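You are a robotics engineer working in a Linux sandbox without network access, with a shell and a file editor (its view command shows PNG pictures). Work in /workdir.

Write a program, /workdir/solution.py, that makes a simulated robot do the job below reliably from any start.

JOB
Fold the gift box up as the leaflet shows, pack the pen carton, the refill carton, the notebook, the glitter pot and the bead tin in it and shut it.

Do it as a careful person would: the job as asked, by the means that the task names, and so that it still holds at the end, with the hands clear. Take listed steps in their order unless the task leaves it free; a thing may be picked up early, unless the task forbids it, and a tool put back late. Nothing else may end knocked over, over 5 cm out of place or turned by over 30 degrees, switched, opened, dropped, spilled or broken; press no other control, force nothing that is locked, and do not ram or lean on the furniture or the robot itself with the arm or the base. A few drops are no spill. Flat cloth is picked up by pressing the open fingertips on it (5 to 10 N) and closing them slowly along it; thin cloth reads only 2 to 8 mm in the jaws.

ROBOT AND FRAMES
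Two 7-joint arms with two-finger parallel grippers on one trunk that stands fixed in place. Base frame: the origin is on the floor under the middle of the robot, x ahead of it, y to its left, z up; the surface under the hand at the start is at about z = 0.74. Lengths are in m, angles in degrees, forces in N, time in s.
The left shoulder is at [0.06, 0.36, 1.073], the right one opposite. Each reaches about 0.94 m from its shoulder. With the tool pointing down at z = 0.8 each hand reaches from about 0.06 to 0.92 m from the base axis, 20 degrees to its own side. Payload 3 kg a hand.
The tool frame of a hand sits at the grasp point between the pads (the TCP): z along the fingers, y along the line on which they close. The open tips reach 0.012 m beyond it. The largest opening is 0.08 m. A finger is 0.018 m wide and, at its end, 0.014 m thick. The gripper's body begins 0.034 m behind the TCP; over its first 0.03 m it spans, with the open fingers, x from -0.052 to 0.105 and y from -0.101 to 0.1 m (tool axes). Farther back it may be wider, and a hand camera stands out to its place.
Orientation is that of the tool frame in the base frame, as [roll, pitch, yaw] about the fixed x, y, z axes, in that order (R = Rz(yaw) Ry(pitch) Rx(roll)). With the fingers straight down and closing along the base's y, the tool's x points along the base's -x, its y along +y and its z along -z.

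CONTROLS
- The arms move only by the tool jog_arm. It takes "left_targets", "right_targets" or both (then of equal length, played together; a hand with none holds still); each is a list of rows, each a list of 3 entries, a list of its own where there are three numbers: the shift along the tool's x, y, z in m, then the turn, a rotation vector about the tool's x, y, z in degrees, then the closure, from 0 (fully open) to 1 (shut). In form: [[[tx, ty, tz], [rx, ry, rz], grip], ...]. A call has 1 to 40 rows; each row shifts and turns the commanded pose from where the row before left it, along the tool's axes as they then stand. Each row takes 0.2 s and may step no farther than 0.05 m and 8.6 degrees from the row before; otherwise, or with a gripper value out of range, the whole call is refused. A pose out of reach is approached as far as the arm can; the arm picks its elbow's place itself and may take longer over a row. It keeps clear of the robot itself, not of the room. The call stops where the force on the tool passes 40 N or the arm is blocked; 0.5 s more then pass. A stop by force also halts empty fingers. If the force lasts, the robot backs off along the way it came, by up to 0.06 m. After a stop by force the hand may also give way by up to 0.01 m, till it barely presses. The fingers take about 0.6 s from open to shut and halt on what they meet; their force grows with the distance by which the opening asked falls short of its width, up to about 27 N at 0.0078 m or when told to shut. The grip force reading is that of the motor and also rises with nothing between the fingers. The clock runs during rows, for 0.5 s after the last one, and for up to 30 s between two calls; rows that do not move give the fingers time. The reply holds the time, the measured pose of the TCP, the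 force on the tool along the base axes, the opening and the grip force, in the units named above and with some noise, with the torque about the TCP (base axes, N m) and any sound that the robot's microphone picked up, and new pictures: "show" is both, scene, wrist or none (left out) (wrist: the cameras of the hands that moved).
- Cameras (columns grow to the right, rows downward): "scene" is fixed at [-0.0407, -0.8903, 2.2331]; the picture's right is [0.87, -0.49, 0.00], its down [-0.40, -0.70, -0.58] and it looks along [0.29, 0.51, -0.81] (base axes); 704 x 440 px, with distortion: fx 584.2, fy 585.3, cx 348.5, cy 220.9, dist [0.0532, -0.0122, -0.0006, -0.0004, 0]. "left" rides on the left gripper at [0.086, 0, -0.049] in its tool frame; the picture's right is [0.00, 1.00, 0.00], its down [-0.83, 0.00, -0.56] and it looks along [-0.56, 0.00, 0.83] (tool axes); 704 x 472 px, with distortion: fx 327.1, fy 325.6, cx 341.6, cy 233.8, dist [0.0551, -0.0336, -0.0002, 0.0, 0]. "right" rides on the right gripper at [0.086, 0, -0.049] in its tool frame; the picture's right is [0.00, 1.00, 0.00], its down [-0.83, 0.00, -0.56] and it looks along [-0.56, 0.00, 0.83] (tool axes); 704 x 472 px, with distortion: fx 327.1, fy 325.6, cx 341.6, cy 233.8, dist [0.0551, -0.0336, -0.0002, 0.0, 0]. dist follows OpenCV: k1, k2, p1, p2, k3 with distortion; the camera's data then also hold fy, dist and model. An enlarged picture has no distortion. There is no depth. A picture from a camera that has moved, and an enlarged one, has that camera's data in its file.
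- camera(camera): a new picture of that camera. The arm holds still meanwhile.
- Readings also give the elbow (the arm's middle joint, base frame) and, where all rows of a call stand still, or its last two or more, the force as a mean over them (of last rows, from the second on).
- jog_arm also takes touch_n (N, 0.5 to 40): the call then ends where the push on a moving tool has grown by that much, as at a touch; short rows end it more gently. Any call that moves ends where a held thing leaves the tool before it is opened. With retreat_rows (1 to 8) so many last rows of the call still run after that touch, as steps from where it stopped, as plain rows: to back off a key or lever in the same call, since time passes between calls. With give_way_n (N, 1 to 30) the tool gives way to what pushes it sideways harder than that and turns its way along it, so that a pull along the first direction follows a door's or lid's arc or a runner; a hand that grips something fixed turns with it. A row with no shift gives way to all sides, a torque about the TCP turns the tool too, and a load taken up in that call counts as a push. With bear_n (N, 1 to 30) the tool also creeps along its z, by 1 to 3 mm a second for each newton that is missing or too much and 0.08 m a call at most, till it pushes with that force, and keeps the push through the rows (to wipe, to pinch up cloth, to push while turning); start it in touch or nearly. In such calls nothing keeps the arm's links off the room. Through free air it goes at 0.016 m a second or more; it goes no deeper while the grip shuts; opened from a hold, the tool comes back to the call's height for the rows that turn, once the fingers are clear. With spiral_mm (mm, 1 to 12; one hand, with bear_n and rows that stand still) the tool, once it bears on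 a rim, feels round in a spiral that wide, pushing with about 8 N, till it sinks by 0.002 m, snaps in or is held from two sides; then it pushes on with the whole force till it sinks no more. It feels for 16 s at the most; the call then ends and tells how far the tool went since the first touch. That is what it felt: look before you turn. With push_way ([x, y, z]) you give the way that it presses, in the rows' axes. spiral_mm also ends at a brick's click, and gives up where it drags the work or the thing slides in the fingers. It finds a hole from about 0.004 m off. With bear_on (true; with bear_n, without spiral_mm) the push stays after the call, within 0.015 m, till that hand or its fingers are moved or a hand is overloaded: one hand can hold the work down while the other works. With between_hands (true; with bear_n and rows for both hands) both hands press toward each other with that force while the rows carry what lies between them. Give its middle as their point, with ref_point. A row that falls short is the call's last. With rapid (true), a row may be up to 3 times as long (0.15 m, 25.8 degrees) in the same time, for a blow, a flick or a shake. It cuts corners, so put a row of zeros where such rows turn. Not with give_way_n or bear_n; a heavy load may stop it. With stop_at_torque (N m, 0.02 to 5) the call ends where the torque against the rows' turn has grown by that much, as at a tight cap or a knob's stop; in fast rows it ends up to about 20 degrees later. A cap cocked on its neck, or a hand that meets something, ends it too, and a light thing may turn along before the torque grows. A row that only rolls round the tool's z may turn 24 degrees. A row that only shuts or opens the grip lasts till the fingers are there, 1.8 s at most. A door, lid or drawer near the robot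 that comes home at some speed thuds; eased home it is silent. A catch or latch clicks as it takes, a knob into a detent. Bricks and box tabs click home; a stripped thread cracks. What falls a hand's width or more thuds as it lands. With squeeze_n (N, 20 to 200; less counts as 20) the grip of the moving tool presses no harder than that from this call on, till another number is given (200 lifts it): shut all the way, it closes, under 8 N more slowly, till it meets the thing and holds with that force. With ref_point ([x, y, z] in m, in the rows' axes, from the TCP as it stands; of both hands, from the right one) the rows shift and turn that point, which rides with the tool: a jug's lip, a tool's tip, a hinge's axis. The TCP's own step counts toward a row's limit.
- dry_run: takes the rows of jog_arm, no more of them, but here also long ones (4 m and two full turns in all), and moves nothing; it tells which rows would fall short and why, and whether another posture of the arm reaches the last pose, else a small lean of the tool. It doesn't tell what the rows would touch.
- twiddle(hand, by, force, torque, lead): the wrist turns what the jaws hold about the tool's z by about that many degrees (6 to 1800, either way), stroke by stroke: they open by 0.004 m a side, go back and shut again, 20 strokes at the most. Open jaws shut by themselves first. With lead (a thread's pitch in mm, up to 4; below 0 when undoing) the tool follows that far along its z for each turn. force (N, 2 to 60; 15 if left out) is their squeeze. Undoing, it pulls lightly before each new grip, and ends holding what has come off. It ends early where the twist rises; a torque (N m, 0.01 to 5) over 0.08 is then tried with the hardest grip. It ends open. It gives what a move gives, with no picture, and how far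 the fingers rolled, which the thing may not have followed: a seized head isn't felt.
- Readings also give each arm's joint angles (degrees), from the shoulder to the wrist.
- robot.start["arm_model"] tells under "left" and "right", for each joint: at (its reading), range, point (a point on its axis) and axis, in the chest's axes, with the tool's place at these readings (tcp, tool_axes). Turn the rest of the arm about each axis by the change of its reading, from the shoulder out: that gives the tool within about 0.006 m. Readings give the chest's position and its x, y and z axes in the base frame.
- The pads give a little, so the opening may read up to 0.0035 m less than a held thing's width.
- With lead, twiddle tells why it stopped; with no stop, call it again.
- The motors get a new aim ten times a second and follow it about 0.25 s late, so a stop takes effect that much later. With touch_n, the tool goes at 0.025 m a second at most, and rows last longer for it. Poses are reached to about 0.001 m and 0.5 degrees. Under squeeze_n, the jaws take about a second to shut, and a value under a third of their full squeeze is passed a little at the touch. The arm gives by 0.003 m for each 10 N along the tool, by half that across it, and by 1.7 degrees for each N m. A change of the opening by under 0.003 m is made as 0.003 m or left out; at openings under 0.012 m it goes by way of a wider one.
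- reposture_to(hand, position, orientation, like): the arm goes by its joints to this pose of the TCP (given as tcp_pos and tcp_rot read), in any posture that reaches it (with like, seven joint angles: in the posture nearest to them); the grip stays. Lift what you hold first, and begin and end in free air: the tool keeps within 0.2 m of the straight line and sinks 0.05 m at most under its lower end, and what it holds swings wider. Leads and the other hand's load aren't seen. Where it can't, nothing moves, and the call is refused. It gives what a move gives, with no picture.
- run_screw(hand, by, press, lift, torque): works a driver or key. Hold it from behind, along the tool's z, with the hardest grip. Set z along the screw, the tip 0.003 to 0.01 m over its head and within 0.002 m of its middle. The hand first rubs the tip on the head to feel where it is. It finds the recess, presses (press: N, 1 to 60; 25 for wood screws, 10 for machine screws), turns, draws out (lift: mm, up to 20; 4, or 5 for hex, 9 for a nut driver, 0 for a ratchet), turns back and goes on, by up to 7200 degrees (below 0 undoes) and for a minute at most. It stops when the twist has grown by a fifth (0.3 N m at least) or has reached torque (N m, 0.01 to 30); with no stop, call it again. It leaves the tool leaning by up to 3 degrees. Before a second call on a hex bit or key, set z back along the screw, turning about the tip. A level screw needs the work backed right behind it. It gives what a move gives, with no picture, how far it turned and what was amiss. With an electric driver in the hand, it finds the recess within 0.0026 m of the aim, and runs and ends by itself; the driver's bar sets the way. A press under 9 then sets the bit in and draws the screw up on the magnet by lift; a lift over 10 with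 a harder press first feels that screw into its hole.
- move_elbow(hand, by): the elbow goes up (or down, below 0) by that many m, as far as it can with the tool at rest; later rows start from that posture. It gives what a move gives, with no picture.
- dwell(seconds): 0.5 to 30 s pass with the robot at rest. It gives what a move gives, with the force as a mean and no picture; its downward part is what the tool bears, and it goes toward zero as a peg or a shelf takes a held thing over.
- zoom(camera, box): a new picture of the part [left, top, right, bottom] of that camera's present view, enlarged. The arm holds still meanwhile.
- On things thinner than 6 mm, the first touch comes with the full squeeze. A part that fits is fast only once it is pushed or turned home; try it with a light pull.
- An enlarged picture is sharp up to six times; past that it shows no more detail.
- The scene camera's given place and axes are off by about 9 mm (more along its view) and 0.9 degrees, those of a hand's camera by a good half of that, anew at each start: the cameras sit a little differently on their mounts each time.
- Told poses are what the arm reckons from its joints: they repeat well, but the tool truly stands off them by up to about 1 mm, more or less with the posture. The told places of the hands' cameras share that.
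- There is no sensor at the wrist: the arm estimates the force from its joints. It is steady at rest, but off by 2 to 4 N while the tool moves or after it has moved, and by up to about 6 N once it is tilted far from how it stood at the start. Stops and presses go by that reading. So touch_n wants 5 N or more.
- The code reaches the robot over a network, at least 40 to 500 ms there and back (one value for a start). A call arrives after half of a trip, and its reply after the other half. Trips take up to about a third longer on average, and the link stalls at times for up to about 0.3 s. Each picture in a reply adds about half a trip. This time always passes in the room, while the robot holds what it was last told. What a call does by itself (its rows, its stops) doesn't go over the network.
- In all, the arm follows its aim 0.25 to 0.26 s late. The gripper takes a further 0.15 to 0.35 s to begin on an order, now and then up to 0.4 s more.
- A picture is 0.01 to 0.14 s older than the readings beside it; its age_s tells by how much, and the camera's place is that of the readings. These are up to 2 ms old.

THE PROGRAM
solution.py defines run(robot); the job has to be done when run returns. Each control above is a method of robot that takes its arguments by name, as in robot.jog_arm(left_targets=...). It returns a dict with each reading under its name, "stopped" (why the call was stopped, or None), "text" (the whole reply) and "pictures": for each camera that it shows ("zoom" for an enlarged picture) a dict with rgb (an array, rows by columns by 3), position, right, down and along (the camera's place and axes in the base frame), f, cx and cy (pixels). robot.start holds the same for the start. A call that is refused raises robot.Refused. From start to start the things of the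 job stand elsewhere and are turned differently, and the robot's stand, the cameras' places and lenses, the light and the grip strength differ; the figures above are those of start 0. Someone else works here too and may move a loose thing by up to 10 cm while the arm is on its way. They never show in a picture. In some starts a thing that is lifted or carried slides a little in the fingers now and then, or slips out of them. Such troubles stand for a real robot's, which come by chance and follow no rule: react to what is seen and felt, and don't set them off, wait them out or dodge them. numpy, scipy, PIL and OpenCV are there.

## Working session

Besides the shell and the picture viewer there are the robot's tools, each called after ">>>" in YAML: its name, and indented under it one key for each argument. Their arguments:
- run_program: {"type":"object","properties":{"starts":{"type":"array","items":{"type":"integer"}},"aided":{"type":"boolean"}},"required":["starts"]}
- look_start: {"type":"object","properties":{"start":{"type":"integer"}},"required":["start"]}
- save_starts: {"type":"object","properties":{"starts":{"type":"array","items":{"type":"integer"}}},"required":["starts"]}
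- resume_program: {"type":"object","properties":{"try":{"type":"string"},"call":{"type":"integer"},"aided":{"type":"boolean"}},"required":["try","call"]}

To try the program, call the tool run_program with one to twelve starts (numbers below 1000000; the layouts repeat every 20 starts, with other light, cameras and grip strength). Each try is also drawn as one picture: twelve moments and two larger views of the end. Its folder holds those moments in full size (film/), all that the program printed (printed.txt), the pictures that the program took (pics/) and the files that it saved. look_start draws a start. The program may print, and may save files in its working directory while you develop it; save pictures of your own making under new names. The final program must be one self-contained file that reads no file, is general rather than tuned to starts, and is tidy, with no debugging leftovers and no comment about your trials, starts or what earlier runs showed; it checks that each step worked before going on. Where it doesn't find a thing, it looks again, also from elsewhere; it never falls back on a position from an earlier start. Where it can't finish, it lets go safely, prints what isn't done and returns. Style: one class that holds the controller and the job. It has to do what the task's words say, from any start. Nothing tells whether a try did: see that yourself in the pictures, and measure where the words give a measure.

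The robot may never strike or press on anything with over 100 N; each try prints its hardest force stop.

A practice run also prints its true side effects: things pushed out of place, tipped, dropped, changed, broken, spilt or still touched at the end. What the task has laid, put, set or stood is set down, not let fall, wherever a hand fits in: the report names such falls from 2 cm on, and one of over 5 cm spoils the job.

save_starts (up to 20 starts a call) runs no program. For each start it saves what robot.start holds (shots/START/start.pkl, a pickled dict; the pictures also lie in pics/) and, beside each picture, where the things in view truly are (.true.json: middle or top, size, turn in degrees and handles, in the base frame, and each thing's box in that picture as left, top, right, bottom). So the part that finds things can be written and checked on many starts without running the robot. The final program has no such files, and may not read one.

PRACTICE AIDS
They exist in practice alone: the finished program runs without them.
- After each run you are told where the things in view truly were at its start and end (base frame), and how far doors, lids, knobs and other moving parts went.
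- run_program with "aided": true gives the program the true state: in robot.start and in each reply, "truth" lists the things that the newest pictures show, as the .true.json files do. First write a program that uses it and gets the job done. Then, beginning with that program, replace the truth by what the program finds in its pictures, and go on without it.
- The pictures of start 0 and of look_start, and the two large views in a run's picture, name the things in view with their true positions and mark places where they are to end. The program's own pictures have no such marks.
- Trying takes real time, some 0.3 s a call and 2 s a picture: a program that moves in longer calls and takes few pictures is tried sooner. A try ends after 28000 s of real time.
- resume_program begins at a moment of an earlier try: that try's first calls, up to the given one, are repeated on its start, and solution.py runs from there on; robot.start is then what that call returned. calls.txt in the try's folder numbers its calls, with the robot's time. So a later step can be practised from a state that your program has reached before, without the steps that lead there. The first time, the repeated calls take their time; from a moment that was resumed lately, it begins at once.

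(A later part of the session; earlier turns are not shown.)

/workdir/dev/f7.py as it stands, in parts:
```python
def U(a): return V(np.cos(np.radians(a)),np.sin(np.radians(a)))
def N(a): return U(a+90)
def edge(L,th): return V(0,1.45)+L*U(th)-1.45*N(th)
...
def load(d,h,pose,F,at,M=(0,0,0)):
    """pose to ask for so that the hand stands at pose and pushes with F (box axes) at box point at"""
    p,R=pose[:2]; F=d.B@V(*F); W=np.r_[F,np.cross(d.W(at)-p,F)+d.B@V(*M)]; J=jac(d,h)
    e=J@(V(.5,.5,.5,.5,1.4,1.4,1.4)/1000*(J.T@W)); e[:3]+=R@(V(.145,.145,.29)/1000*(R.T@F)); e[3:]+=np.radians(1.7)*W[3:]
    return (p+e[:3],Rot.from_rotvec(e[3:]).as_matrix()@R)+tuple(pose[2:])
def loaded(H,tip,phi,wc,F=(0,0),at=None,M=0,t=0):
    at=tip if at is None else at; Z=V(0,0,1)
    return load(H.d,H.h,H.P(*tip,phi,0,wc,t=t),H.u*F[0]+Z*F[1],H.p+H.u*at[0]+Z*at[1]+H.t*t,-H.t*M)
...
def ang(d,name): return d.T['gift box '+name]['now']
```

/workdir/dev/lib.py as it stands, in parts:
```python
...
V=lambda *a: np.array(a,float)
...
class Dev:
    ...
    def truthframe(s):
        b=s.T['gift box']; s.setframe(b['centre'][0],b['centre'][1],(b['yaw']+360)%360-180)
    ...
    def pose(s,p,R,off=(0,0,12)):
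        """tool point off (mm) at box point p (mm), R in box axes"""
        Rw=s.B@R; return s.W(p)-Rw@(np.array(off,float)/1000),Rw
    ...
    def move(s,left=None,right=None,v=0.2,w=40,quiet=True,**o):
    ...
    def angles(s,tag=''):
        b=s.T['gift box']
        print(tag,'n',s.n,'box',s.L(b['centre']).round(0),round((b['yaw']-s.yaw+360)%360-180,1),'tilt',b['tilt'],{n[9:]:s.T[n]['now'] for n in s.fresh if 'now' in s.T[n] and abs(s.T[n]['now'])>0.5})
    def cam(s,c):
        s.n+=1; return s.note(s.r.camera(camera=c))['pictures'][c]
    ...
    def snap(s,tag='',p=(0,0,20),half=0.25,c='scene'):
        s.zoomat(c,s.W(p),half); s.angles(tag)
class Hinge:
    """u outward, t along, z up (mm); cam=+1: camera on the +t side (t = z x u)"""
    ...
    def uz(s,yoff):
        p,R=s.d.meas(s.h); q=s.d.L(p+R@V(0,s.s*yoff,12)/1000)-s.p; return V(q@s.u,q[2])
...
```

View /workdir/tmp/m.png

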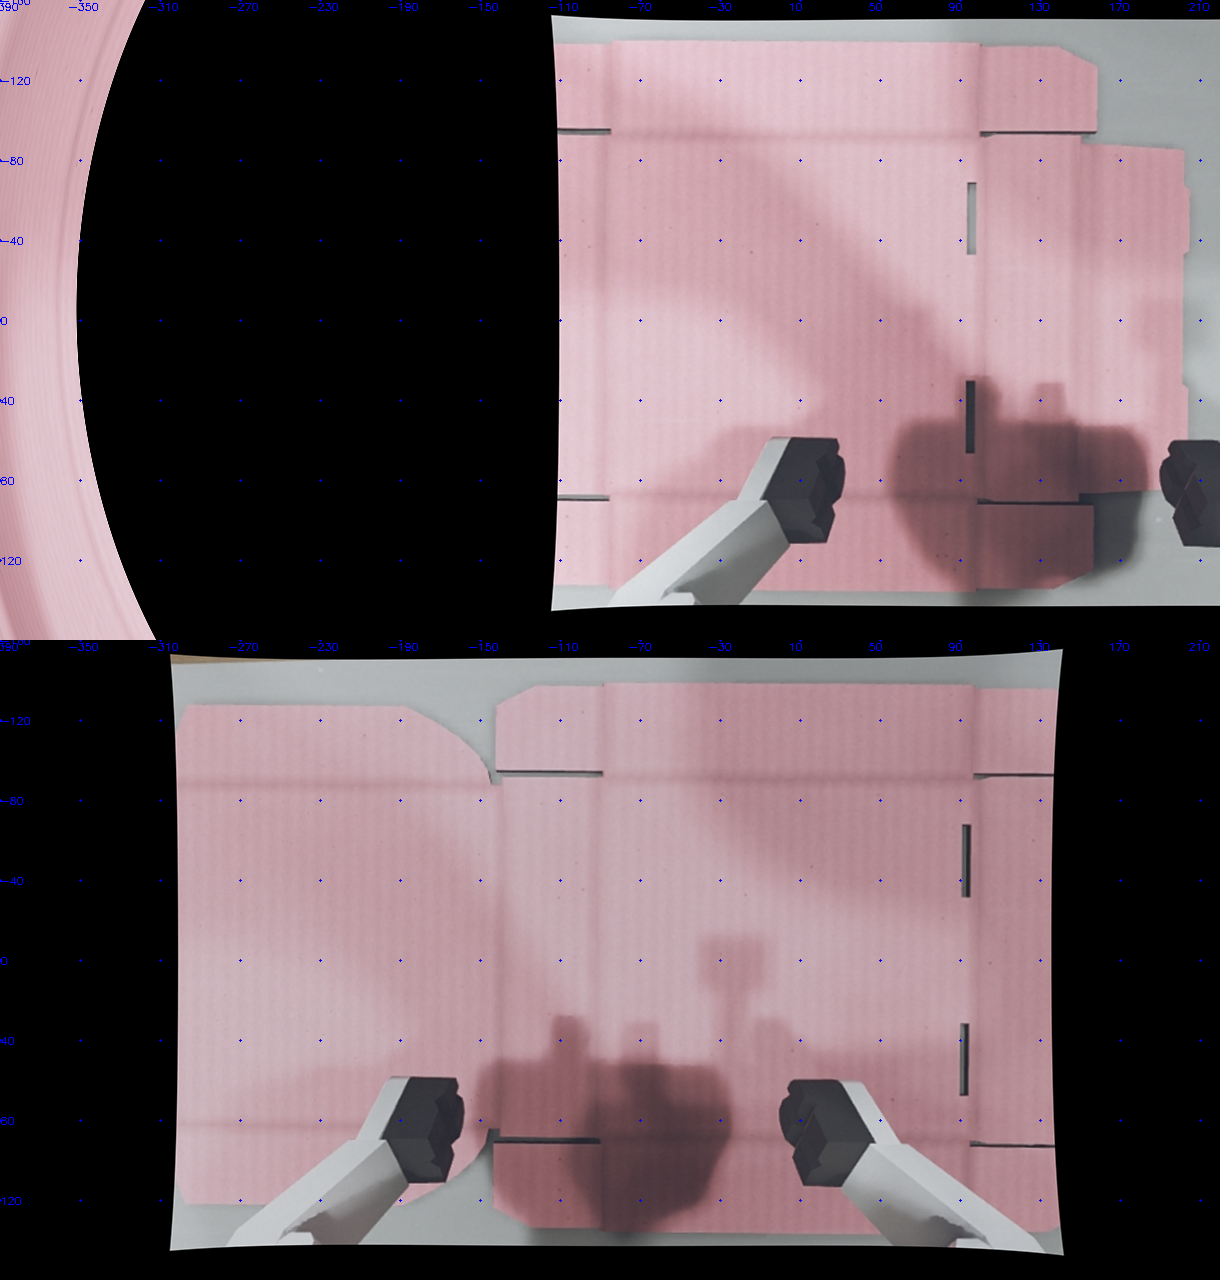

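```bash
cd /workdir; cat > dev/g1.py <<'EOF'
Z=V(0,0,1)
def upright(x): x=V(x[0],x[1],0); return np.stack([x,np.cross(-Z,x),-Z],1)
def hold(d,h,p,xdir,wc=80,F=26):
    R=upright(xdir); g=1-wc/80; P=lambda z:d.pose((p[0],p[1],z),R)+(g,)
    d.move(**{h:[P(150),P(60),P(8)]})
    d.move(**{h:[P(3.2),load(d,h,P(3.2),(0,0,-F),(p[0],p[1],3))]},v=0.02)
    d.held=(h,P)
def unhold(d,z=150):
    h,P=d.held; d.move(**{h:[P(6)]},v=0.03); d.move(**{h:[P(z)]})
def force(H,F0): F=H.d.B.T@V(*H.d.last[H.h+'_wrist_force'])-F0; return V(F@H.u,F[2]).round(1)
def liftoff(H,L,t,push=7,lean=-5.7):
    """pad A against the flat flap's end face; returns pose maker"""
    d=H.d; mv=lambda way,**o:d.move(**{H.h:way},**o)
    def A(u,z,F=(0,0),phi=lean,w=80): return loaded(H,V(u,z)-w/2*U(phi),phi,w,F,V(u,z),t=t)
    mv([A(L+3,150),A(L+3,60),A(L+3,5)]); F0=d.B.T@V(*d.last[H.h+'_wrist_force'])
    mv([A(L+3,0.5),A(L+3,0.3,(0,-6))],v=0.015); z0=H.uz(40)[1]
    mv([A(L+3,z0+1.0)]*2); z1=H.uz(40)[1]
    dz=z0+0.7+(z0+1.0-z1)*0.5
    mv([A(L,dz),A(L,dz,(-push,0))],v=0.01); u1,z2=H.uz(40)
    print('  z0 %.1f %.1f %.1f u %.1f'%(z0,z1,z2,u1-L),force(H,F0),end=' ')
    return A,dz,F0
def side(d,sx,th1=135):
    name='left side' if sx>0 else 'right side'; H=Hinge(d,'right',(91.5*sx,0),(sx,0),-sx,name); L=47.5; t=-70*sx
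    A,dz,F0=liftoff(H,L,t); way=[]
    for th in range(4,37,4):
        E=edge(L,th); way.append(A(E[0],E[1]+dz,(-7,2)))
    d.move(right=way,v=0.03); print(ang(d,name),force(H,F0),end=' ')
    zt=E[1]+dz; way=[]
    for th in range(44,96,8): E=edge(L,th); way.append(A(E[0]-(E[1]-zt)*-0.1,zt,(-5,0)))
    for th in np.linspace(100,th1,6): E=edge(np.interp(th,[100,135],[28,36]),th); way.append(A(*E,-7*-N(th)*-1*-1*-1 if 0 else 7*N(th)))
    d.move(right=way,v=0.05); print(ang(d,name),force(H,F0),end=' ')
    d.move(right=[A(0,30),A(16,28),A(28,30),A(28,150)],v=0.1)
    d.angles(name)
def ear(d,h,sx,sy,psi1=168,xdir=None):
    sg=np.radians(ang(d,'left side' if sx>0 else 'right side')); er=V(sx*np.cos(sg),0,np.sin(sg)); n=V(-sx*np.sin(sg),0,np.cos(sg)); Y=V(0,sy,0)
    h0=V(91.5*sx,93.3*sy,1.45); zt=24; R=upright(xdir or (0,sy)); pts=[]
    for psi in np.radians(np.r_[-22,np.arange(0,psi1,12),psi1]):
        e=np.cos(psi)*Y+np.sin(psi)*n; m=np.sin(psi)*Y-np.cos(psi)*n
        top=h0+46*er+34*e; mid=h0+25*er+34*e; mh=V(m[0],m[1],0)/np.linalg.norm(m[:2])
        C=[R@V(a*9,b*(14+0.25*(z-zt)),0)+V(0,0,z) for a in(-1,1) for b in(-1,1) for z in(zt,top[2])]
        c=V(mid[0],mid[1],0); c+=mh*(1.45-min((c+k-h0)@m for k in C))/(mh@m); pts.append(c+V(0,0,zt))
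    P=lambda p,z=0:d.pose(p+V(0,0,z),R)+(1.,)
    d.move(**{h:[P(pts[0],120),P(pts[0])]})
    d.move(**{h:[P(p) for p in pts[1:]]},v=0.08); nm=('left ' if sx>0 else 'right ')+('front' if sy>0 else 'back')+' ear'; a=ang(d,nm)
    d.move(**{h:[P(p) for p in pts[-2:6:-1]]+[P(pts[7],120)]},v=0.12)
    print(nm,a,'->',ang(d,nm))
def away(d,h):
    d.move(**{h:[(V(0.42,0.33 if h=='left' else -0.5,1.0),d.cmd[h][1])]},v=0.25)
EOF
sed -i 's/-7\*-N(th)\*-1\*-1\*-1 if 0 else 7\*N(th)/7*N(th)/' dev/g1.py
cat dev/f7.py dev/g1.py - <<'EOF' | sh dev/mk.sh
def run(robot):
    d=Dev(robot); d.truthframe()
    d.move(right=[d.pose((0,-100,230),upright((0,-1)))]); d.cam('right'); d.cam('scene')
    for sx in(-1,1):
        d.truthframe(); hold(d,'left',(-25*sx,60),(0,1))
        for k in range(3):
            side(d,sx)
            if ang(d,'left side' if sx>0 else 'right side')>5: break
        unhold(d,60)
    d.truthframe(); hold(d,'left',(0,75),(0,1))
    for sx in(-1,1): ear(d,'right',sx,-1)
    unhold(d); away(d,'left'); d.snap('back ears')
    hold(d,'right',(0,-80),(0,-1),wc=0,F=22); d.snap('held')
    for sx in(-1,1): ear(d,'left',sx,1)
    away(d,'left'); d.snap('front ears')
EOF
```

```text
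(no output)
```

>>> run_program:
  starts: [8]
  aided: true

```text
start 8: the program crashed; ended at 112 s after 56 calls; force stops 0; side effects: gift box is still touched; picture: runs/036_start8/film.png
truly, at the start (base frame, m): gift box middle [0.529, -0.111, 0.741], turned 164.0 degrees; pen carton middle [0.477, 0.421, 0.768], turned -24.0 degrees; gift box inside top [0.529, -0.113, 0.743], turned 164.0 degrees; refill carton middle [0.446, 0.372, 0.766], turned -22.0 degrees; notebook middle [0.376, 0.3, 0.766], turned -18.0 degrees; glitter pot middle [0.472, 0.288, 0.767], turned -22.0 degrees; bead tin middle [0.443, 0.219, 0.767], turned -22.0 degrees; order board middle [0.437, 0.324, 0.749], turned -22.0 degrees; gift box front wall middle [0.563, 0.005, 0.741], turned to -0.0 degrees (shut 90.0, open 0.0); gift box wall top middle [0.571, 0.031, 0.741], turned to -0.0 degrees (shut 90.0, open 0.0); gift box inner wall middle [0.579, 0.057, 0.741], turned to 0.0 degrees (shut 90.0, open 0.0); gift box left front ear middle [0.675, -0.026, 0.741], turned to -0.0 degrees (shut 90.0, open 0.0); gift box right front ear middle [0.453, 0.039, 0.741], turned to -0.0 degrees (shut 90.0, open 0.0); gift box leaflet middle [0.829, -0.057, 0.873], turned -102.0 degrees; gift box left side middle [0.64, -0.144, 0.741], turned to 0.0 degrees (shut 90.0, open 0.0); gift box right side middle [0.418, -0.078, 0.741], turned to 0.0 degrees (shut 90.0, open 0.0)
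truly, at the end (base frame, m): gift box middle [0.528, -0.111, 0.741], turned 164.0 degrees; pen carton middle [0.477, 0.421, 0.768], turned -24.0 degrees; gift box inside top [0.528, -0.113, 0.743], turned 164.0 degrees; refill carton middle [0.446, 0.372, 0.766], turned -22.0 degrees; notebook middle [0.376, 0.3, 0.766], turned -18.0 degrees; glitter pot middle [0.472, 0.288, 0.767], turned -22.0 degrees; bead tin middle [0.443, 0.219, 0.767], turned -22.0 degrees; gift box front wall middle [0.562, 0.005, 0.741], turned to 0.0 degrees (shut 90.0, open 0.0); gift box wall top middle [0.57, 0.031, 0.742], turned to -0.0 degrees (shut 90.0, open 0.0); gift box inner wall middle [0.577, 0.057, 0.742], turned to -0.0 degrees (shut 90.0, open 0.0); gift box right front ear middle [0.452, 0.039, 0.742], turned to 0.0 degrees (shut 90.0, open 0.0); gift box left front ear middle [0.674, -0.026, 0.742], turned to 0.0 degrees (shut 90.0, open 0.0); gift box right side middle [0.417, -0.079, 0.742], turned to 0.2 degrees (shut 90.0, open 0.0); gift box left side middle [0.64, -0.144, 0.742], turned to 0.3 degrees (shut 90.0, open 0.0); gift box right back ear middle [0.384, -0.194, 0.742], turned to 0.0 degrees (shut 90.0, open 0.0); gift box back wall middle [0.495, -0.227, 0.742], turned to 0.0 degrees (shut 90.0, open 0.0)
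truly, parts that move: gift box front wall turns from 90 (shut) to 0 (open) degrees: -0 at the start, -0 to -0 on the way, 0 at the end; gift box wall top turns from 90 (shut) to 0 (open) degrees: -0 at the start, -0 to -0 on the way, -0 at the end; gift box inner wall turns from 90 (shut) to 0 (open) degrees: 0 at the start, 0 to 0 on the way, -0 at the end; gift box left front ear turns from 90 (shut) to 0 (open) degrees: -0 at the start, -0 to -0 on the way, 0 at the end; gift box right front ear turns from 90 (shut) to 0 (open) degrees: -0 at the start, -0 to -0 on the way, 0 at the end; gift box left side turns from 90 (shut) to 0 (open) degrees: 0 at the start, 0 to 1.3 on the way, 0.3 at the end; gift box right side turns from 90 (shut) to 0 (open) degrees: 0 at the start, 0 to 0.2 on the way, 0.2 at the end; gift box back wall turns from 90 (shut) to 0 (open) degrees: -0 at the start, -0 to -0 on the way, 0 at the end
  z0 1.7 2.1 2.6 u 0.0 [ 6.2 -1.3] 0.0 [ 0.5 -1.3] 0.0 [ 0.6 -1. ] right side n 12 box [0. 0. 1.] 0.0 tilt 0 {}
  z0 1.8 2.2 2.7 u -0.3 [ 4.3 -0.1] 0.0 [-2.2 -1.3] 0.0 [0.2 0.3] right side n 19 box [0. 0. 1.] 0.0 tilt 0 {}
  z0 1.7 2.1 2.7 u -0.9 [7.7 0.9] 0.2 [1.1 0.1] 0.2 [ 0.4 -0.5] right side n 26 box [ 1. -1.  1.] 0.0 tilt 0 {}
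  z0 1.6 2.7 1.9 u 0.3 [4.1 2. ] 1.0 [ 0.5 -0.1] 1.0 [ 0.7 -0.4] left side n 37 box [0. 0. 1.] 0.0 tilt 0 {'left side': 1.0}
  z0 1.8 2.7 2.0 u -0.0 [5.2 0.2] 0.3 [1.4 1.2] 0.3 [-0.7  0.4] left side n 44 box [0. 0. 1.] 0.0 tilt 0 {}
  z0 1.6 1.8 2.5 u -0.3 [ 5.3 -0.7] 0.3 [ 0. -1.] 0.3 [-0.2 -0.2] left side n 51 box [0. 0. 1.] 0.0 tilt 0 {}
Traceback (most recent call last):
  File "solution.py", line 266, in run
    for sx in(-1,1): ear(d,'right',sx,-1)
                     ~~~^^^^^^^^^^^^^^^^^
  File "solution.py", line 250, in ear
    d.move(**{h:[P(pts[0],120),P(pts[0])]})
    ~~~~~~^^^^^^^^^^^^^^^^^^^^^^^^^^^^^^^^^
  File "solution.py", line 69, in move
    if e>0.02: raise RuntimeError(f'call {s.n} {h} off by {e:.3f} q {s.last[h+"_joint angles"]}')
               ^^^^^^^^^^^^^^^^^^^^^^^^^^^^^^^^^^^^^^^^^^^^^^^^^^^^^^^^^^^^^^^^^^^^^^^^^^^^^^^^^^
RuntimeError: call 56 right off by 0.131 q [6.0, 2.3, 24.8, 145.3, 0.0, 33.6, -43.3]
```

```bash
cd /workdir; ls; cat dev/lib.py; cat dev/mk.sh
```

```text
dev
pics
runs
shots
solution.py
start0
tmp
import json, math, pickle
import numpy as np, cv2
from scipy.spatial.transform import Rotation as Rot
np.set_printoptions(precision=4,suppress=True,linewidth=200)
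def rx(a): return Rot.from_euler('x',a,degrees=True).as_matrix()
def ry(a): return Rot.from_euler('y',a,degrees=True).as_matrix()
def rz(a): return Rot.from_euler('z',a,degrees=True).as_matrix()
DOWN=np.diag([-1.,1,-1])
V=lambda *a: np.array(a,float)
MODEL={'left': {'at': [-13.81, -20.45, 0.92, 143.05, 0.55, 57.43, -13.31], 'point': [[0.06, 0.36, 0.0], [0.06, 0.36, 0.0], [-0.0472, 0.3336, 0.2961], [0.0281, 0.3508, 0.3249], [0.3866, 0.434, 0.1875], [0.3866, 0.434, 0.1875], [0.4722, 0.4539, 0.0805]], 'axis': [[0.0, 0.0, -1.0], [-0.2387, 0.9711, 0.0], [0.3393, 0.0834, -0.937], [-0.2241, 0.9746, 0.0056], [-0.8203, -0.1917, 0.5388], [-0.2291, 0.9734, -0.0025], [-0.0001, 0.0025, 1.0]], 'tcp': [0.4722, 0.4537, -0.0195]}, 'right': {'at': [29.17, 20.05, 4.71, 99.95, -1.87, 60.09, 34.54], 'point': [[0.06, -0.36, 0.0], [0.06, -0.36, 0.0], [0.1546, -0.3072, 0.2968], [0.2187, -0.2636, 0.2686], [0.5283, -0.0538, 0.1485], [0.5283, -0.0538, 0.1485], [0.6008, -0.004, 0.0415]], 'axis': [[0.0, 0.0, 1.0], [-0.4875, 0.8731, 0.0], [0.2994, 0.1672, 0.9394], [-0.5532, 0.8326, 0.0282], [0.714, 0.4913, -0.4989], [-0.567, 0.8237, -0.0002], [-0.0002, -0.0003, -1.0]], 'tcp': [0.6008, -0.004, -0.0585]}}
class Dev:
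    def __init__(s,robot,frame=None):
        s.r=robot; s.last=robot.start; s.cmd={}; s.grip={}; s.T={}; s.n=0
        for h in('left','right'):
            s.cmd[h]=s.meas(h); s.grip[h]=float(np.clip(1-robot.start[h+'_width']/0.08,0,1))
            if s.grip[h]<0.01: s.grip[h]=0.
            if s.grip[h]>0.98: s.grip[h]=1.
        s.note(robot.start); s.model=robot.start.get('arm_model') or MODEL
        if frame is not None: s.setframe(*frame)
        elif 'gift box' in s.T: s.truthframe()
    def setframe(s,x,y,yaw): s.o=V(x,y,0.74); s.B=rz(yaw); s.yaw=yaw
    def truthframe(s):
        b=s.T['gift box']; s.setframe(b['centre'][0],b['centre'][1],(b['yaw']+360)%360-180)
    def note(s,r):
        if 'left_tcp_pos' in r and 'right_tcp_pos' in r: s.last=r
        else: s.last={**s.last,**r}
        t=r.get('truth')
        if t:
            s.fresh=[x['name'] for x in t]
            for x in t: s.T[x['name']]=x
        return r
    def meas(s,h):
        return V(*s.last[h+'_tcp_pos']),Rot.from_euler('xyz',s.last[h+'_tcp_rot'],degrees=True).as_matrix()
    def W(s,p): return s.o+s.B@(np.array(p,float)/1000)
    def L(s,p): return 1000*s.B.T@(np.array(p,float)-s.o)
    def tip(s,h):
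        p,R=s.meas(h); return s.L(p+R@V(0,0,0.012))
    def pose(s,p,R,off=(0,0,12)):
        """tool point off (mm) at box point p (mm), R in box axes"""
        Rw=s.B@R; return s.W(p)-Rw@(np.array(off,float)/1000),Rw
    def path(s,h,way,v,w):
        p,R=s.cmd[h]; g=s.grip[h]; out=[]
        for q in way:
            p2,R2=q[0],q[1]; g2=q[2] if len(q)>2 and q[2] is not None else g
            rv=Rot.from_matrix(R.T@R2).as_rotvec()
            n=max(1,math.ceil(np.linalg.norm(p2-p)/(v*0.2)-1e-6),math.ceil(np.degrees(np.linalg.norm(rv))/(w*0.2)-1e-6))
            for k in range(1,n+1): out.append((p+(p2-p)*k/n,R@Rot.from_rotvec(rv*k/n).as_matrix(),g2))
            p,R,g=p2,R2,g2
        return out
    def move(s,left=None,right=None,v=0.2,w=40,quiet=True,**o):
        P={h:s.path(h,way,v,w) for h,way in(('left',left),('right',right)) if way}
        n=max(len(p) for p in P.values())
        for h in P: P[h]+= [P[h][-1]]*(n-len(P[h]))
        for i in range(0,n,40):
            a={}
            for h in P:
                p,R=s.cmd[h]; rows=[]
                for p2,R2,g in P[h][i:i+40]:
                    rows.append([(R.T@(p2-p)).tolist(),Rot.from_matrix(R.T@R2).as_rotvec(degrees=True).tolist(),float(g)]); p,R=p2,R2
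                a[h+'_targets']=rows; s.cmd[h]=(p,R); s.grip[h]=g
            r=s.note(s.r.jog_arm(**a,**o)); s.n+=1
            if not quiet: print(r['text'])
            if r['stopped']:
                print('  call',s.n,r['stopped'].replace('the force on the tool passed its limit','')[:70].split('(the read')[0])
                for h in P: s.cmd[h]=s.meas(h)
                return r
            for h in P:
                e=np.linalg.norm(s.meas(h)[0]-s.cmd[h][0])
                if e>0.02: raise RuntimeError(f'call {s.n} {h} off by {e:.3f} q {s.last[h+"_joint angles"]}')
        return r
    def state(s,tag=''):
        print(tag,'n',s.n,'t',s.last['time_s'],' '.join(f"{h[0]} tip {s.tip(h).round(1)} F {(s.B.T@V(*s.last[h+'_wrist_force'])).round(1)} w {s.last[h+'_width']}" for h in('left','right')))
    def angles(s,tag=''):
        b=s.T['gift box']
        print(tag,'n',s.n,'box',s.L(b['centre']).round(0),round((b['yaw']-s.yaw+360)%360-180,1),'tilt',b['tilt'],{n[9:]:s.T[n]['now'] for n in s.fresh if 'now' in s.T[n] and abs(s.T[n]['now'])>0.5})
    def cam(s,c):
        s.n+=1; return s.note(s.r.camera(camera=c))['pictures'][c]
    def zoomat(s,c,pw,half):
        k=s.camd(c); d=pw-V(*k['position']); z=d@V(*k['along'])
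        u=k['cx']+k['f']*(d@V(*k['right']))/z; vv=k['cy']+k['f']*(d@V(*k['down']))/z; r=k['f']*half/z
        H,W=k['rgb'].shape[:2]; a=H/W
        s.n+=1
        return s.note(s.r.zoom(camera=c,box=[max(0,u-r),max(0,vv-r*a),min(W,u+r),min(H,vv+r*a)]))['pictures']['zoom']
    def camd(s,c):
        if c=='scene':
            if not hasattr(s,'sc'): s.sc=s.r.start.get('pictures',{}).get('scene') or s.cam('scene')
            return s.sc
        p,R=s.meas(c)
        return dict(position=p+R@V(.086,0,-.049),right=R@V(0,1,0),down=R@V(-.827,0,-.562),along=R@V(-.562,0,.827),f=327,cx=342,cy=234,rgb=np.zeros((472,704)))
    def snap(s,tag='',p=(0,0,20),half=0.25,c='scene'):
        s.zoomat(c,s.W(p),half); s.angles(tag)
class Hinge:
    """u outward, t along, z up (mm); cam=+1: camera on the +t side (t = z x u)"""
    def __init__(s,d,hand,p,udir,cam,name,z0=0):
        s.d=d; s.h=hand; s.p=V(p[0],p[1],z0); s.u=V(udir[0],udir[1],0); s.t=np.cross(V(0,0,1),s.u); s.name=name
        x=s.t*cam; z=V(0,0,-1); y=np.cross(z,x); s.R0=np.stack([x,y,z],1); s.s=float(np.sign(y@s.u))
    def P(s,u,z,phi,yoff=0,wc=None,t=0,zoff=12):
        """tool point yoff outward of the centre on the tip plane at (u,z); phi>0 leans the top inward"""
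        R=Rot.from_rotvec(-s.t*phi,degrees=True).as_matrix()@s.R0
        return s.d.pose(s.p+s.u*u+s.t*t+V(0,0,z),R,(0,s.s*yoff,zoff))+((None if wc is None else float(np.clip(1-wc/80,0,1))),)
    def uz(s,yoff):
        p,R=s.d.meas(s.h); q=s.d.L(p+R@V(0,s.s*yoff,12)/1000)-s.p; return V(q@s.u,q[2])
    def st(s,tag):
        d=s.d; w=d.last[s.h+'_width']*1000; F=d.B.T@V(*d.last[s.h+'_wrist_force']); b=d.T['gift box']
        print(tag,'n',d.n,'A',s.uz(w/2).round(1),'B',s.uz(-w/2).round(1),'w',round(w,1),'f',d.last[s.h+'_finger_force'],'F',V(F@s.u,F[2]).round(1),'ang',d.T.get('gift box '+s.name,{}).get('now'),'box',d.L(b['centre']).round(0),round((b['yaw']-d.yaw+360)%360-180,1),b['tilt'])
#!/bin/bash
cat /workdir/dev/lib.py - > /workdir/solution.py
```

```bash
cd /workdir; cat dev/f7.py; echo ------; cat dev/g1.py; cat dev/vis.py; cat tmp/mont.py
```

```text
def U(a): return V(np.cos(np.radians(a)),np.sin(np.radians(a)))
def N(a): return U(a+90)
def edge(L,th): return V(0,1.45)+L*U(th)-1.45*N(th)
ARM={'left': None,'right': None}
def jac(d,h):
    m=d.model[h]; q=d.last[h+'_joint angles']; P=np.array(m['point']); A=np.array(m['axis']); t=np.array(m['tcp'])
    for i in range(7):
        R=Rot.from_rotvec(A[i]*np.radians(q[i]-m['at'][i])).as_matrix()
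        P[i+1:]=(P[i+1:]-P[i])@R.T+P[i]; A[i+1:]=A[i+1:]@R.T; t=R@(t-P[i])+P[i]
    return np.vstack([np.cross(A,t-P).T,A.T])
def load(d,h,pose,F,at,M=(0,0,0)):
    """pose to ask for so that the hand stands at pose and pushes with F (box axes) at box point at"""
    p,R=pose[:2]; F=d.B@V(*F); W=np.r_[F,np.cross(d.W(at)-p,F)+d.B@V(*M)]; J=jac(d,h)
    e=J@(V(.5,.5,.5,.5,1.4,1.4,1.4)/1000*(J.T@W)); e[:3]+=R@(V(.145,.145,.29)/1000*(R.T@F)); e[3:]+=np.radians(1.7)*W[3:]
    return (p+e[:3],Rot.from_rotvec(e[3:]).as_matrix()@R)+tuple(pose[2:])
def loaded(H,tip,phi,wc,F=(0,0),at=None,M=0,t=0):
    at=tip if at is None else at; Z=V(0,0,1)
    return load(H.d,H.h,H.P(*tip,phi,0,wc,t=t),H.u*F[0]+Z*F[1],H.p+H.u*at[0]+Z*at[1]+H.t*t,-H.t*M)
def foot(ub,phi):
    if phi<5.7: return V(ub,2.9)
    return V(ub-13,2.9)+13*U(phi)+1.3*-N(phi)
def leanmax(w): return min(31,np.degrees(np.arctan2(44.7,88-w/2))-3)
def stroke(L,th0,thmax,span=75):
    E=edge(L,th0); phi=-np.degrees(1.7/span) if E[1]<12 else 0.
    while True:
        ub=(E@U(phi)-span-foot(0,phi)@U(phi))/U(phi)[0]; h=(E-foot(ub,phi))@N(phi)
        if h<=26 or phi>30: break
        phi+=0.25
    ub=max(ub,-L-2); plan=[]; w=(E-foot(ub,phi))@U(phi)
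    for th in np.arange(th0,thmax+0.01,0.25):
        if th<90+phi:
            E=edge(L,th)
            while (E-foot(ub,phi))@N(phi)>h and phi<leanmax(w): phi+=0.05
            if phi>leanmax(w):
                if th-phi<48: break
                phi=leanmax(w)
            w=(E-foot(ub,phi))@U(phi)
        else:
            phi=min(phi+0.1,leanmax(w))
            w=(edge(0,th)-foot(ub,phi))@N(th)/(U(phi)@N(th))
            r=(foot(ub,phi)+w*U(phi)-edge(0,th))@U(th)
            if th>125 and r<0.5*L or w<5 or (edge(L,th)+2.9*N(th)-foot(ub,phi))@U(phi)<0: break
        plan.append((th,phi,w,ub))
    rows=[plan[0]]
    for q in plan[1:]:
        if abs(q[1]-rows[-1][1])>=2.5 or abs(q[2]-rows[-1][2])>=1.0 or q is plan[-1]: rows.append(q)
    return rows
def lever(H,L,th0,thmax=175,dbg=0,hold=0,span=75,fwant=11,verbose=True,press=24,push=4.5):
    d=H.d; mv=lambda way,**o:d.move(**{H.h:way},**o)
    rows=stroke(L,th0,thmax,span); _,ph0,w0,ub=rows[0]; fix=V(0,0,0); log=[]
    low=th0<20
    press,push,dw=(22,4.5,4.6) if th0<5 else (17,3.2,3.6) if low else (13,2,0)
    def st(ub,phi,w,wc,V_,up=0,Hh=0,M=0):
        B=foot(ub,phi)+V(0,up)+fix[:2]; return loaded(H,B+w/2*U(phi),phi+fix[2],wc,(-Hh,-V_),B-(13*U(phi) if phi>5.7 else 0),M)
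    def feel():
        F=d.B.T@V(*d.last[H.h+'_wrist_force'])-F0; w=d.last[H.h+'_width']*1000; A,B=H.uz(w/2),H.uz(-w/2)
        return F@H.u,F[2],w,np.degrees(np.arctan2(A[1]-B[1],A[0]-B[0]))
    def note(t):
        h,v,w,p=feel(); log.append(f"{t} w{w:.1f} f{d.last[H.h+'_finger_force']:.0f} F{h:.0f},{v:.0f} p{p:.1f} a{ang(d,H.name)}")
    wo=min(80,w0+5)
    mv([st(ub,ph0,wo,wo,0,50),st(ub,ph0,wo,wo,0,6)])
    F0=d.B.T@V(*d.last[H.h+'_wrist_force'])
    mv([st(ub,ph0+0.3,wo,wo,0,1),st(ub,ph0+0.3,wo,wo,5)],v=0.015)
    wc=w0-0.7
    mv([st(ub,ph0+0.3,wo,wc,5),st(ub,ph0+0.3,w0+2,wc,5),st(ub,ph0+0.3,w0,wc,5),st(ub,ph0+0.3,w0,wc,5)])
    w=feel()[2]; off=w-w0; fix[0]=H.uz(-w/2)[0]-foot(ub,ph0)[0]
    mv([st(ub,ph0+0.3,w,wc,press,Hh=push)]*2,v=0.015)
    for k in range(3):
        h,v,w,p=feel()
        if abs(v-press)<3 and (abs(p-ph0)<0.15 or not low): break
        fix+=V(0,(v-press)*0.3,(ph0-p)*0.9)
        mv([st(ub,ph0+0.3,w0+off,wc,press,Hh=push)]*2,v=0.005)
    fix[2]+=0.3
    note('press')
    if dw:
        wc-=max(3.1,dw-(feel()[2]-wc-0.2)); mv([st(ub,ph0,w0+off-0.4,wc,press,Hh=push)]*3); log.pop(); note('step')
    off=feel()[2]-w0
    way=[]; nxt=th0+dbg; done=[]
    for i,(th,phi,w,ub) in enumerate(rows):
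        w+=off
        need=np.interp(th-phi,[25,45,90,120],[dw-1.6,1,0,1]) if low else np.interp(th-phi,[25,45,90,120],[2,0,-1,0.5])
        if rows[min(i+1,len(rows)-1)][2]+off-wc<need: wc=max(0,wc-3.1)
        way.append(st(ub,phi,w,wc,press,Hh=push,M=np.interp(th-th0,[0,10],[0,1])*np.interp(th,[100,160],[0.13,-0.1])))
        done.append((th,phi,w,ub,wc,way[-1]))
        if dbg and th>=nxt or i==len(rows)-1:
            r=mv(way+way[-1:],v=0.1,w=20); way=[]; nxt+=dbg
            note(f'[{th:.0f} w{w:.1f}]'); log.append(str(np.round(d.last[H.h+'_joint angles']).astype(int)))
            if r['stopped']: break
    if hold: d.note(d.r.dwell(seconds=hold)); note('held')
    rest=max(0.6*(th-14),th0); k=min(i for i,q in enumerate(done) if q[0]>=min(th,rest+8))
    back=[st(ub,q[1],q[2],q[4],press*0.6,M=0.1) for q in done[k:][::-2]]
    th,phi,w,_,wc,_=done[k]
    mv(back+[st(ub,phi,w,wc,press*0.6),st(ub,phi,w,wc,2)],v=0.1,w=25)
    w2=min(80,w+24)
    mv([st(ub,phi,w,w2,0,1),st(ub,phi,(w+w2)/2,w2,0,2),st(ub,phi,w2,w2,0,3),st(ub+3,phi,w2,w2,0,10)],v=0.1)
    mv([st(ub+14,phi,80,80,0,45),st(ub+14,0,80,80,0,70)])
    print(H.name,th0,'->',ang(d,H.name),d.L(d.T['gift box']['centre']).round()[:2],' | '.join(log) if verbose else '')
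FLAPS={'right side':((-91.5,0),(-1,0),1,47.5),'left side':((91.5,0),(1,0),-1,47.5),
 'right lid wing':((-87,-245),(-1,0),1,39.5),'left lid wing':((87,-245),(1,0),-1,39.5),'lid flap':((0,-327.6),(0,-1),-1,40.1),'inner wall':((0,151.2),(0,1),1,45.3)}
def hinge(d,name,hand='right'):
    d.truthframe(); p,u,c,L=FLAPS[name]; return Hinge(d,hand,p,u,c,name),L
def ang(d,name): return d.T['gift box '+name]['now']
------
Z=V(0,0,1)
def upright(x): x=V(x[0],x[1],0); return np.stack([x,np.cross(-Z,x),-Z],1)
def hold(d,h,p,xdir,wc=80,F=26):
    R=upright(xdir); g=1-wc/80; P=lambda z:d.pose((p[0],p[1],z),R)+(g,)
    d.move(**{h:[P(150),P(60),P(8)]})
    d.move(**{h:[P(3.2),load(d,h,P(3.2),(0,0,-F),(p[0],p[1],3))]},v=0.02)
    d.held=(h,P)
def unhold(d,z=150):
    h,P=d.held; d.move(**{h:[P(6)]},v=0.03); d.move(**{h:[P(z)]})
def force(H,F0): F=H.d.B.T@V(*H.d.last[H.h+'_wrist_force'])-F0; return V(F@H.u,F[2]).round(1)
def liftoff(H,L,t,push=7,lean=-5.7):
    """pad A against the flat flap's end face; returns pose maker"""
    d=H.d; mv=lambda way,**o:d.move(**{H.h:way},**o)
    def A(u,z,F=(0,0),phi=lean,w=80): return loaded(H,V(u,z)-w/2*U(phi),phi,w,F,V(u,z),t=t)
    mv([A(L+3,150),A(L+3,60),A(L+3,5)]); F0=d.B.T@V(*d.last[H.h+'_wrist_force'])
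    mv([A(L+3,0.5),A(L+3,0.3,(0,-6))],v=0.015); z0=H.uz(40)[1]
    mv([A(L+3,z0+1.0)]*2); z1=H.uz(40)[1]
    dz=z0+0.7+(z0+1.0-z1)*0.5
    mv([A(L,dz),A(L,dz,(-push,0))],v=0.01); u1,z2=H.uz(40)
    print('  z0 %.1f %.1f %.1f u %.1f'%(z0,z1,z2,u1-L),force(H,F0),end=' ')
    return A,dz,F0
def side(d,sx,th1=135):
    name='left side' if sx>0 else 'right side'; H=Hinge(d,'right',(91.5*sx,0),(sx,0),-sx,name); L=47.5; t=-70*sx
    A,dz,F0=liftoff(H,L,t); way=[]
    for th in range(4,37,4):
        E=edge(L,th); way.append(A(E[0],E[1]+dz,(-7,2)))
    d.move(right=way,v=0.03); print(ang(d,name),force(H,F0),end=' ')
    zt=E[1]+dz; way=[]
    for th in range(44,96,8): E=edge(L,th); way.append(A(E[0]-(E[1]-zt)*-0.1,zt,(-5,0)))
    for th in np.linspace(100,th1,6): E=edge(np.interp(th,[100,135],[28,36]),th); way.append(A(*E,7*N(th)))
    d.move(right=way,v=0.05); print(ang(d,name),force(H,F0),end=' ')
    d.move(right=[A(0,30),A(16,28),A(28,30),A(28,150)],v=0.1)
    d.angles(name)
def ear(d,h,sx,sy,psi1=168,xdir=None):
    sg=np.radians(ang(d,'left side' if sx>0 else 'right side')); er=V(sx*np.cos(sg),0,np.sin(sg)); n=V(-sx*np.sin(sg),0,np.cos(sg)); Y=V(0,sy,0)
    h0=V(91.5*sx,93.3*sy,1.45); zt=24; R=upright(xdir or (0,sy)); pts=[]
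    for psi in np.radians(np.r_[-22,np.arange(0,psi1,12),psi1]):
        e=np.cos(psi)*Y+np.sin(psi)*n; m=np.sin(psi)*Y-np.cos(psi)*n
        top=h0+46*er+34*e; mid=h0+25*er+34*e; mh=V(m[0],m[1],0)/np.linalg.norm(m[:2])
        C=[R@V(a*9,b*(14+0.25*(z-zt)),0)+V(0,0,z) for a in(-1,1) for b in(-1,1) for z in(zt,top[2])]
        c=V(mid[0],mid[1],0); c+=mh*(1.45-min((c+k-h0)@m for k in C))/(mh@m); pts.append(c+V(0,0,zt))
    P=lambda p,z=0:d.pose(p+V(0,0,z),R)+(1.,)
    d.move(**{h:[P(pts[0],120),P(pts[0])]})
    d.move(**{h:[P(p) for p in pts[1:]]},v=0.08); nm=('left ' if sx>0 else 'right ')+('front' if sy>0 else 'back')+' ear'; a=ang(d,nm)
    d.move(**{h:[P(p) for p in pts[-2:6:-1]]+[P(pts[7],120)]},v=0.12)
    print(nm,a,'->',ang(d,nm))
def away(d,h):
    d.move(**{h:[(V(0.42,0.33 if h=='left' else -0.5,1.0),d.cmd[h][1])]},v=0.25)
import json,numpy as np,cv2
from PIL import Image
def load(f):
    k=json.load(open(f.replace('.png','.json'))); k['rgb']=np.array(Image.open(f).convert('RGB')); return k
def proj(k,P):
    d=np.asarray(P,float)-np.array(k['position']); z=d@np.array(k['along'])
    x=d@np.array(k['right'])/z; y=d@np.array(k['down'])/z
    if k.get('dist'):
        k1,k2,p1,p2,k3=k['dist']; r2=x*x+y*y; f=1+k1*r2+k2*r2*r2+k3*r2**3
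        x,y=x*f+2*p1*x*y+p2*(r2+2*x*x),y*f+p1*(r2+2*y*y)+2*p2*x*y
    return np.stack([k['cx']+k['f']*x,k['cy']+k.get('fy',k['f'])*y],-1)
def rect(k,o,yaw,X,Y,z,res):
    """image rows: X increasing downward, cols: Y increasing right"""
    a=np.radians(yaw); xs=np.arange(X[0],X[1],res); ys=np.arange(Y[0],Y[1],res)
    xx,yy=np.meshgrid(xs,ys,indexing='ij')
    P=np.stack([o[0]+(np.cos(a)*xx-np.sin(a)*yy)/1000,o[1]+(np.sin(a)*xx+np.cos(a)*yy)/1000,np.full_like(xx,z)],-1)
    uv=proj(k,P).astype(np.float32)
    return cv2.remap(k['rgb'],uv[...,0],uv[...,1],cv2.INTER_CUBIC)
def grid(im,X,Y,res,step=20):
    im=im.copy()
    for x in range(int(X[0]),int(X[1]),step):
        r=int((x-X[0])/res); cv2.putText(im,str(x),(0,r+4),0,0.35,(0,0,255))
        for y in range(int(Y[0]),int(Y[1]),step):
            c=int((y-Y[0])/res); cv2.circle(im,(c,r),1,(0,0,255),-1)
    for y in range(int(Y[0]),int(Y[1]),step): cv2.putText(im,str(y),(int((y-Y[0])/res)-12,10),0,0.35,(0,0,255))
    return im
import sys
from PIL import Image, ImageDraw
def mont(files,out,cols=2,scale=1.0,labels=None):
    ims=[Image.open(f).convert('RGB') if isinstance(f,str) else f for f in files]
    ims=[i.resize((int(i.width*scale),int(i.height*scale)),Image.LANCZOS) for i in ims]
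    w=max(i.width for i in ims);h=max(i.height for i in ims)
    rows=(len(ims)+cols-1)//cols
    M=Image.new('RGB',(w*cols,h*rows))
    for k,i in enumerate(ims):
        M.paste(i,((k%cols)*w,(k//cols)*h))
        ImageDraw.Draw(M).text(((k%cols)*w+4,(k//cols)*h+4),labels[k] if labels else str(files[k])[-30:],fill=(255,255,0))
    M.save(out)
if __name__=='__main__':
    mont(sys.argv[4:],sys.argv[1],int(sys.argv[2]),float(sys.argv[3]))
```

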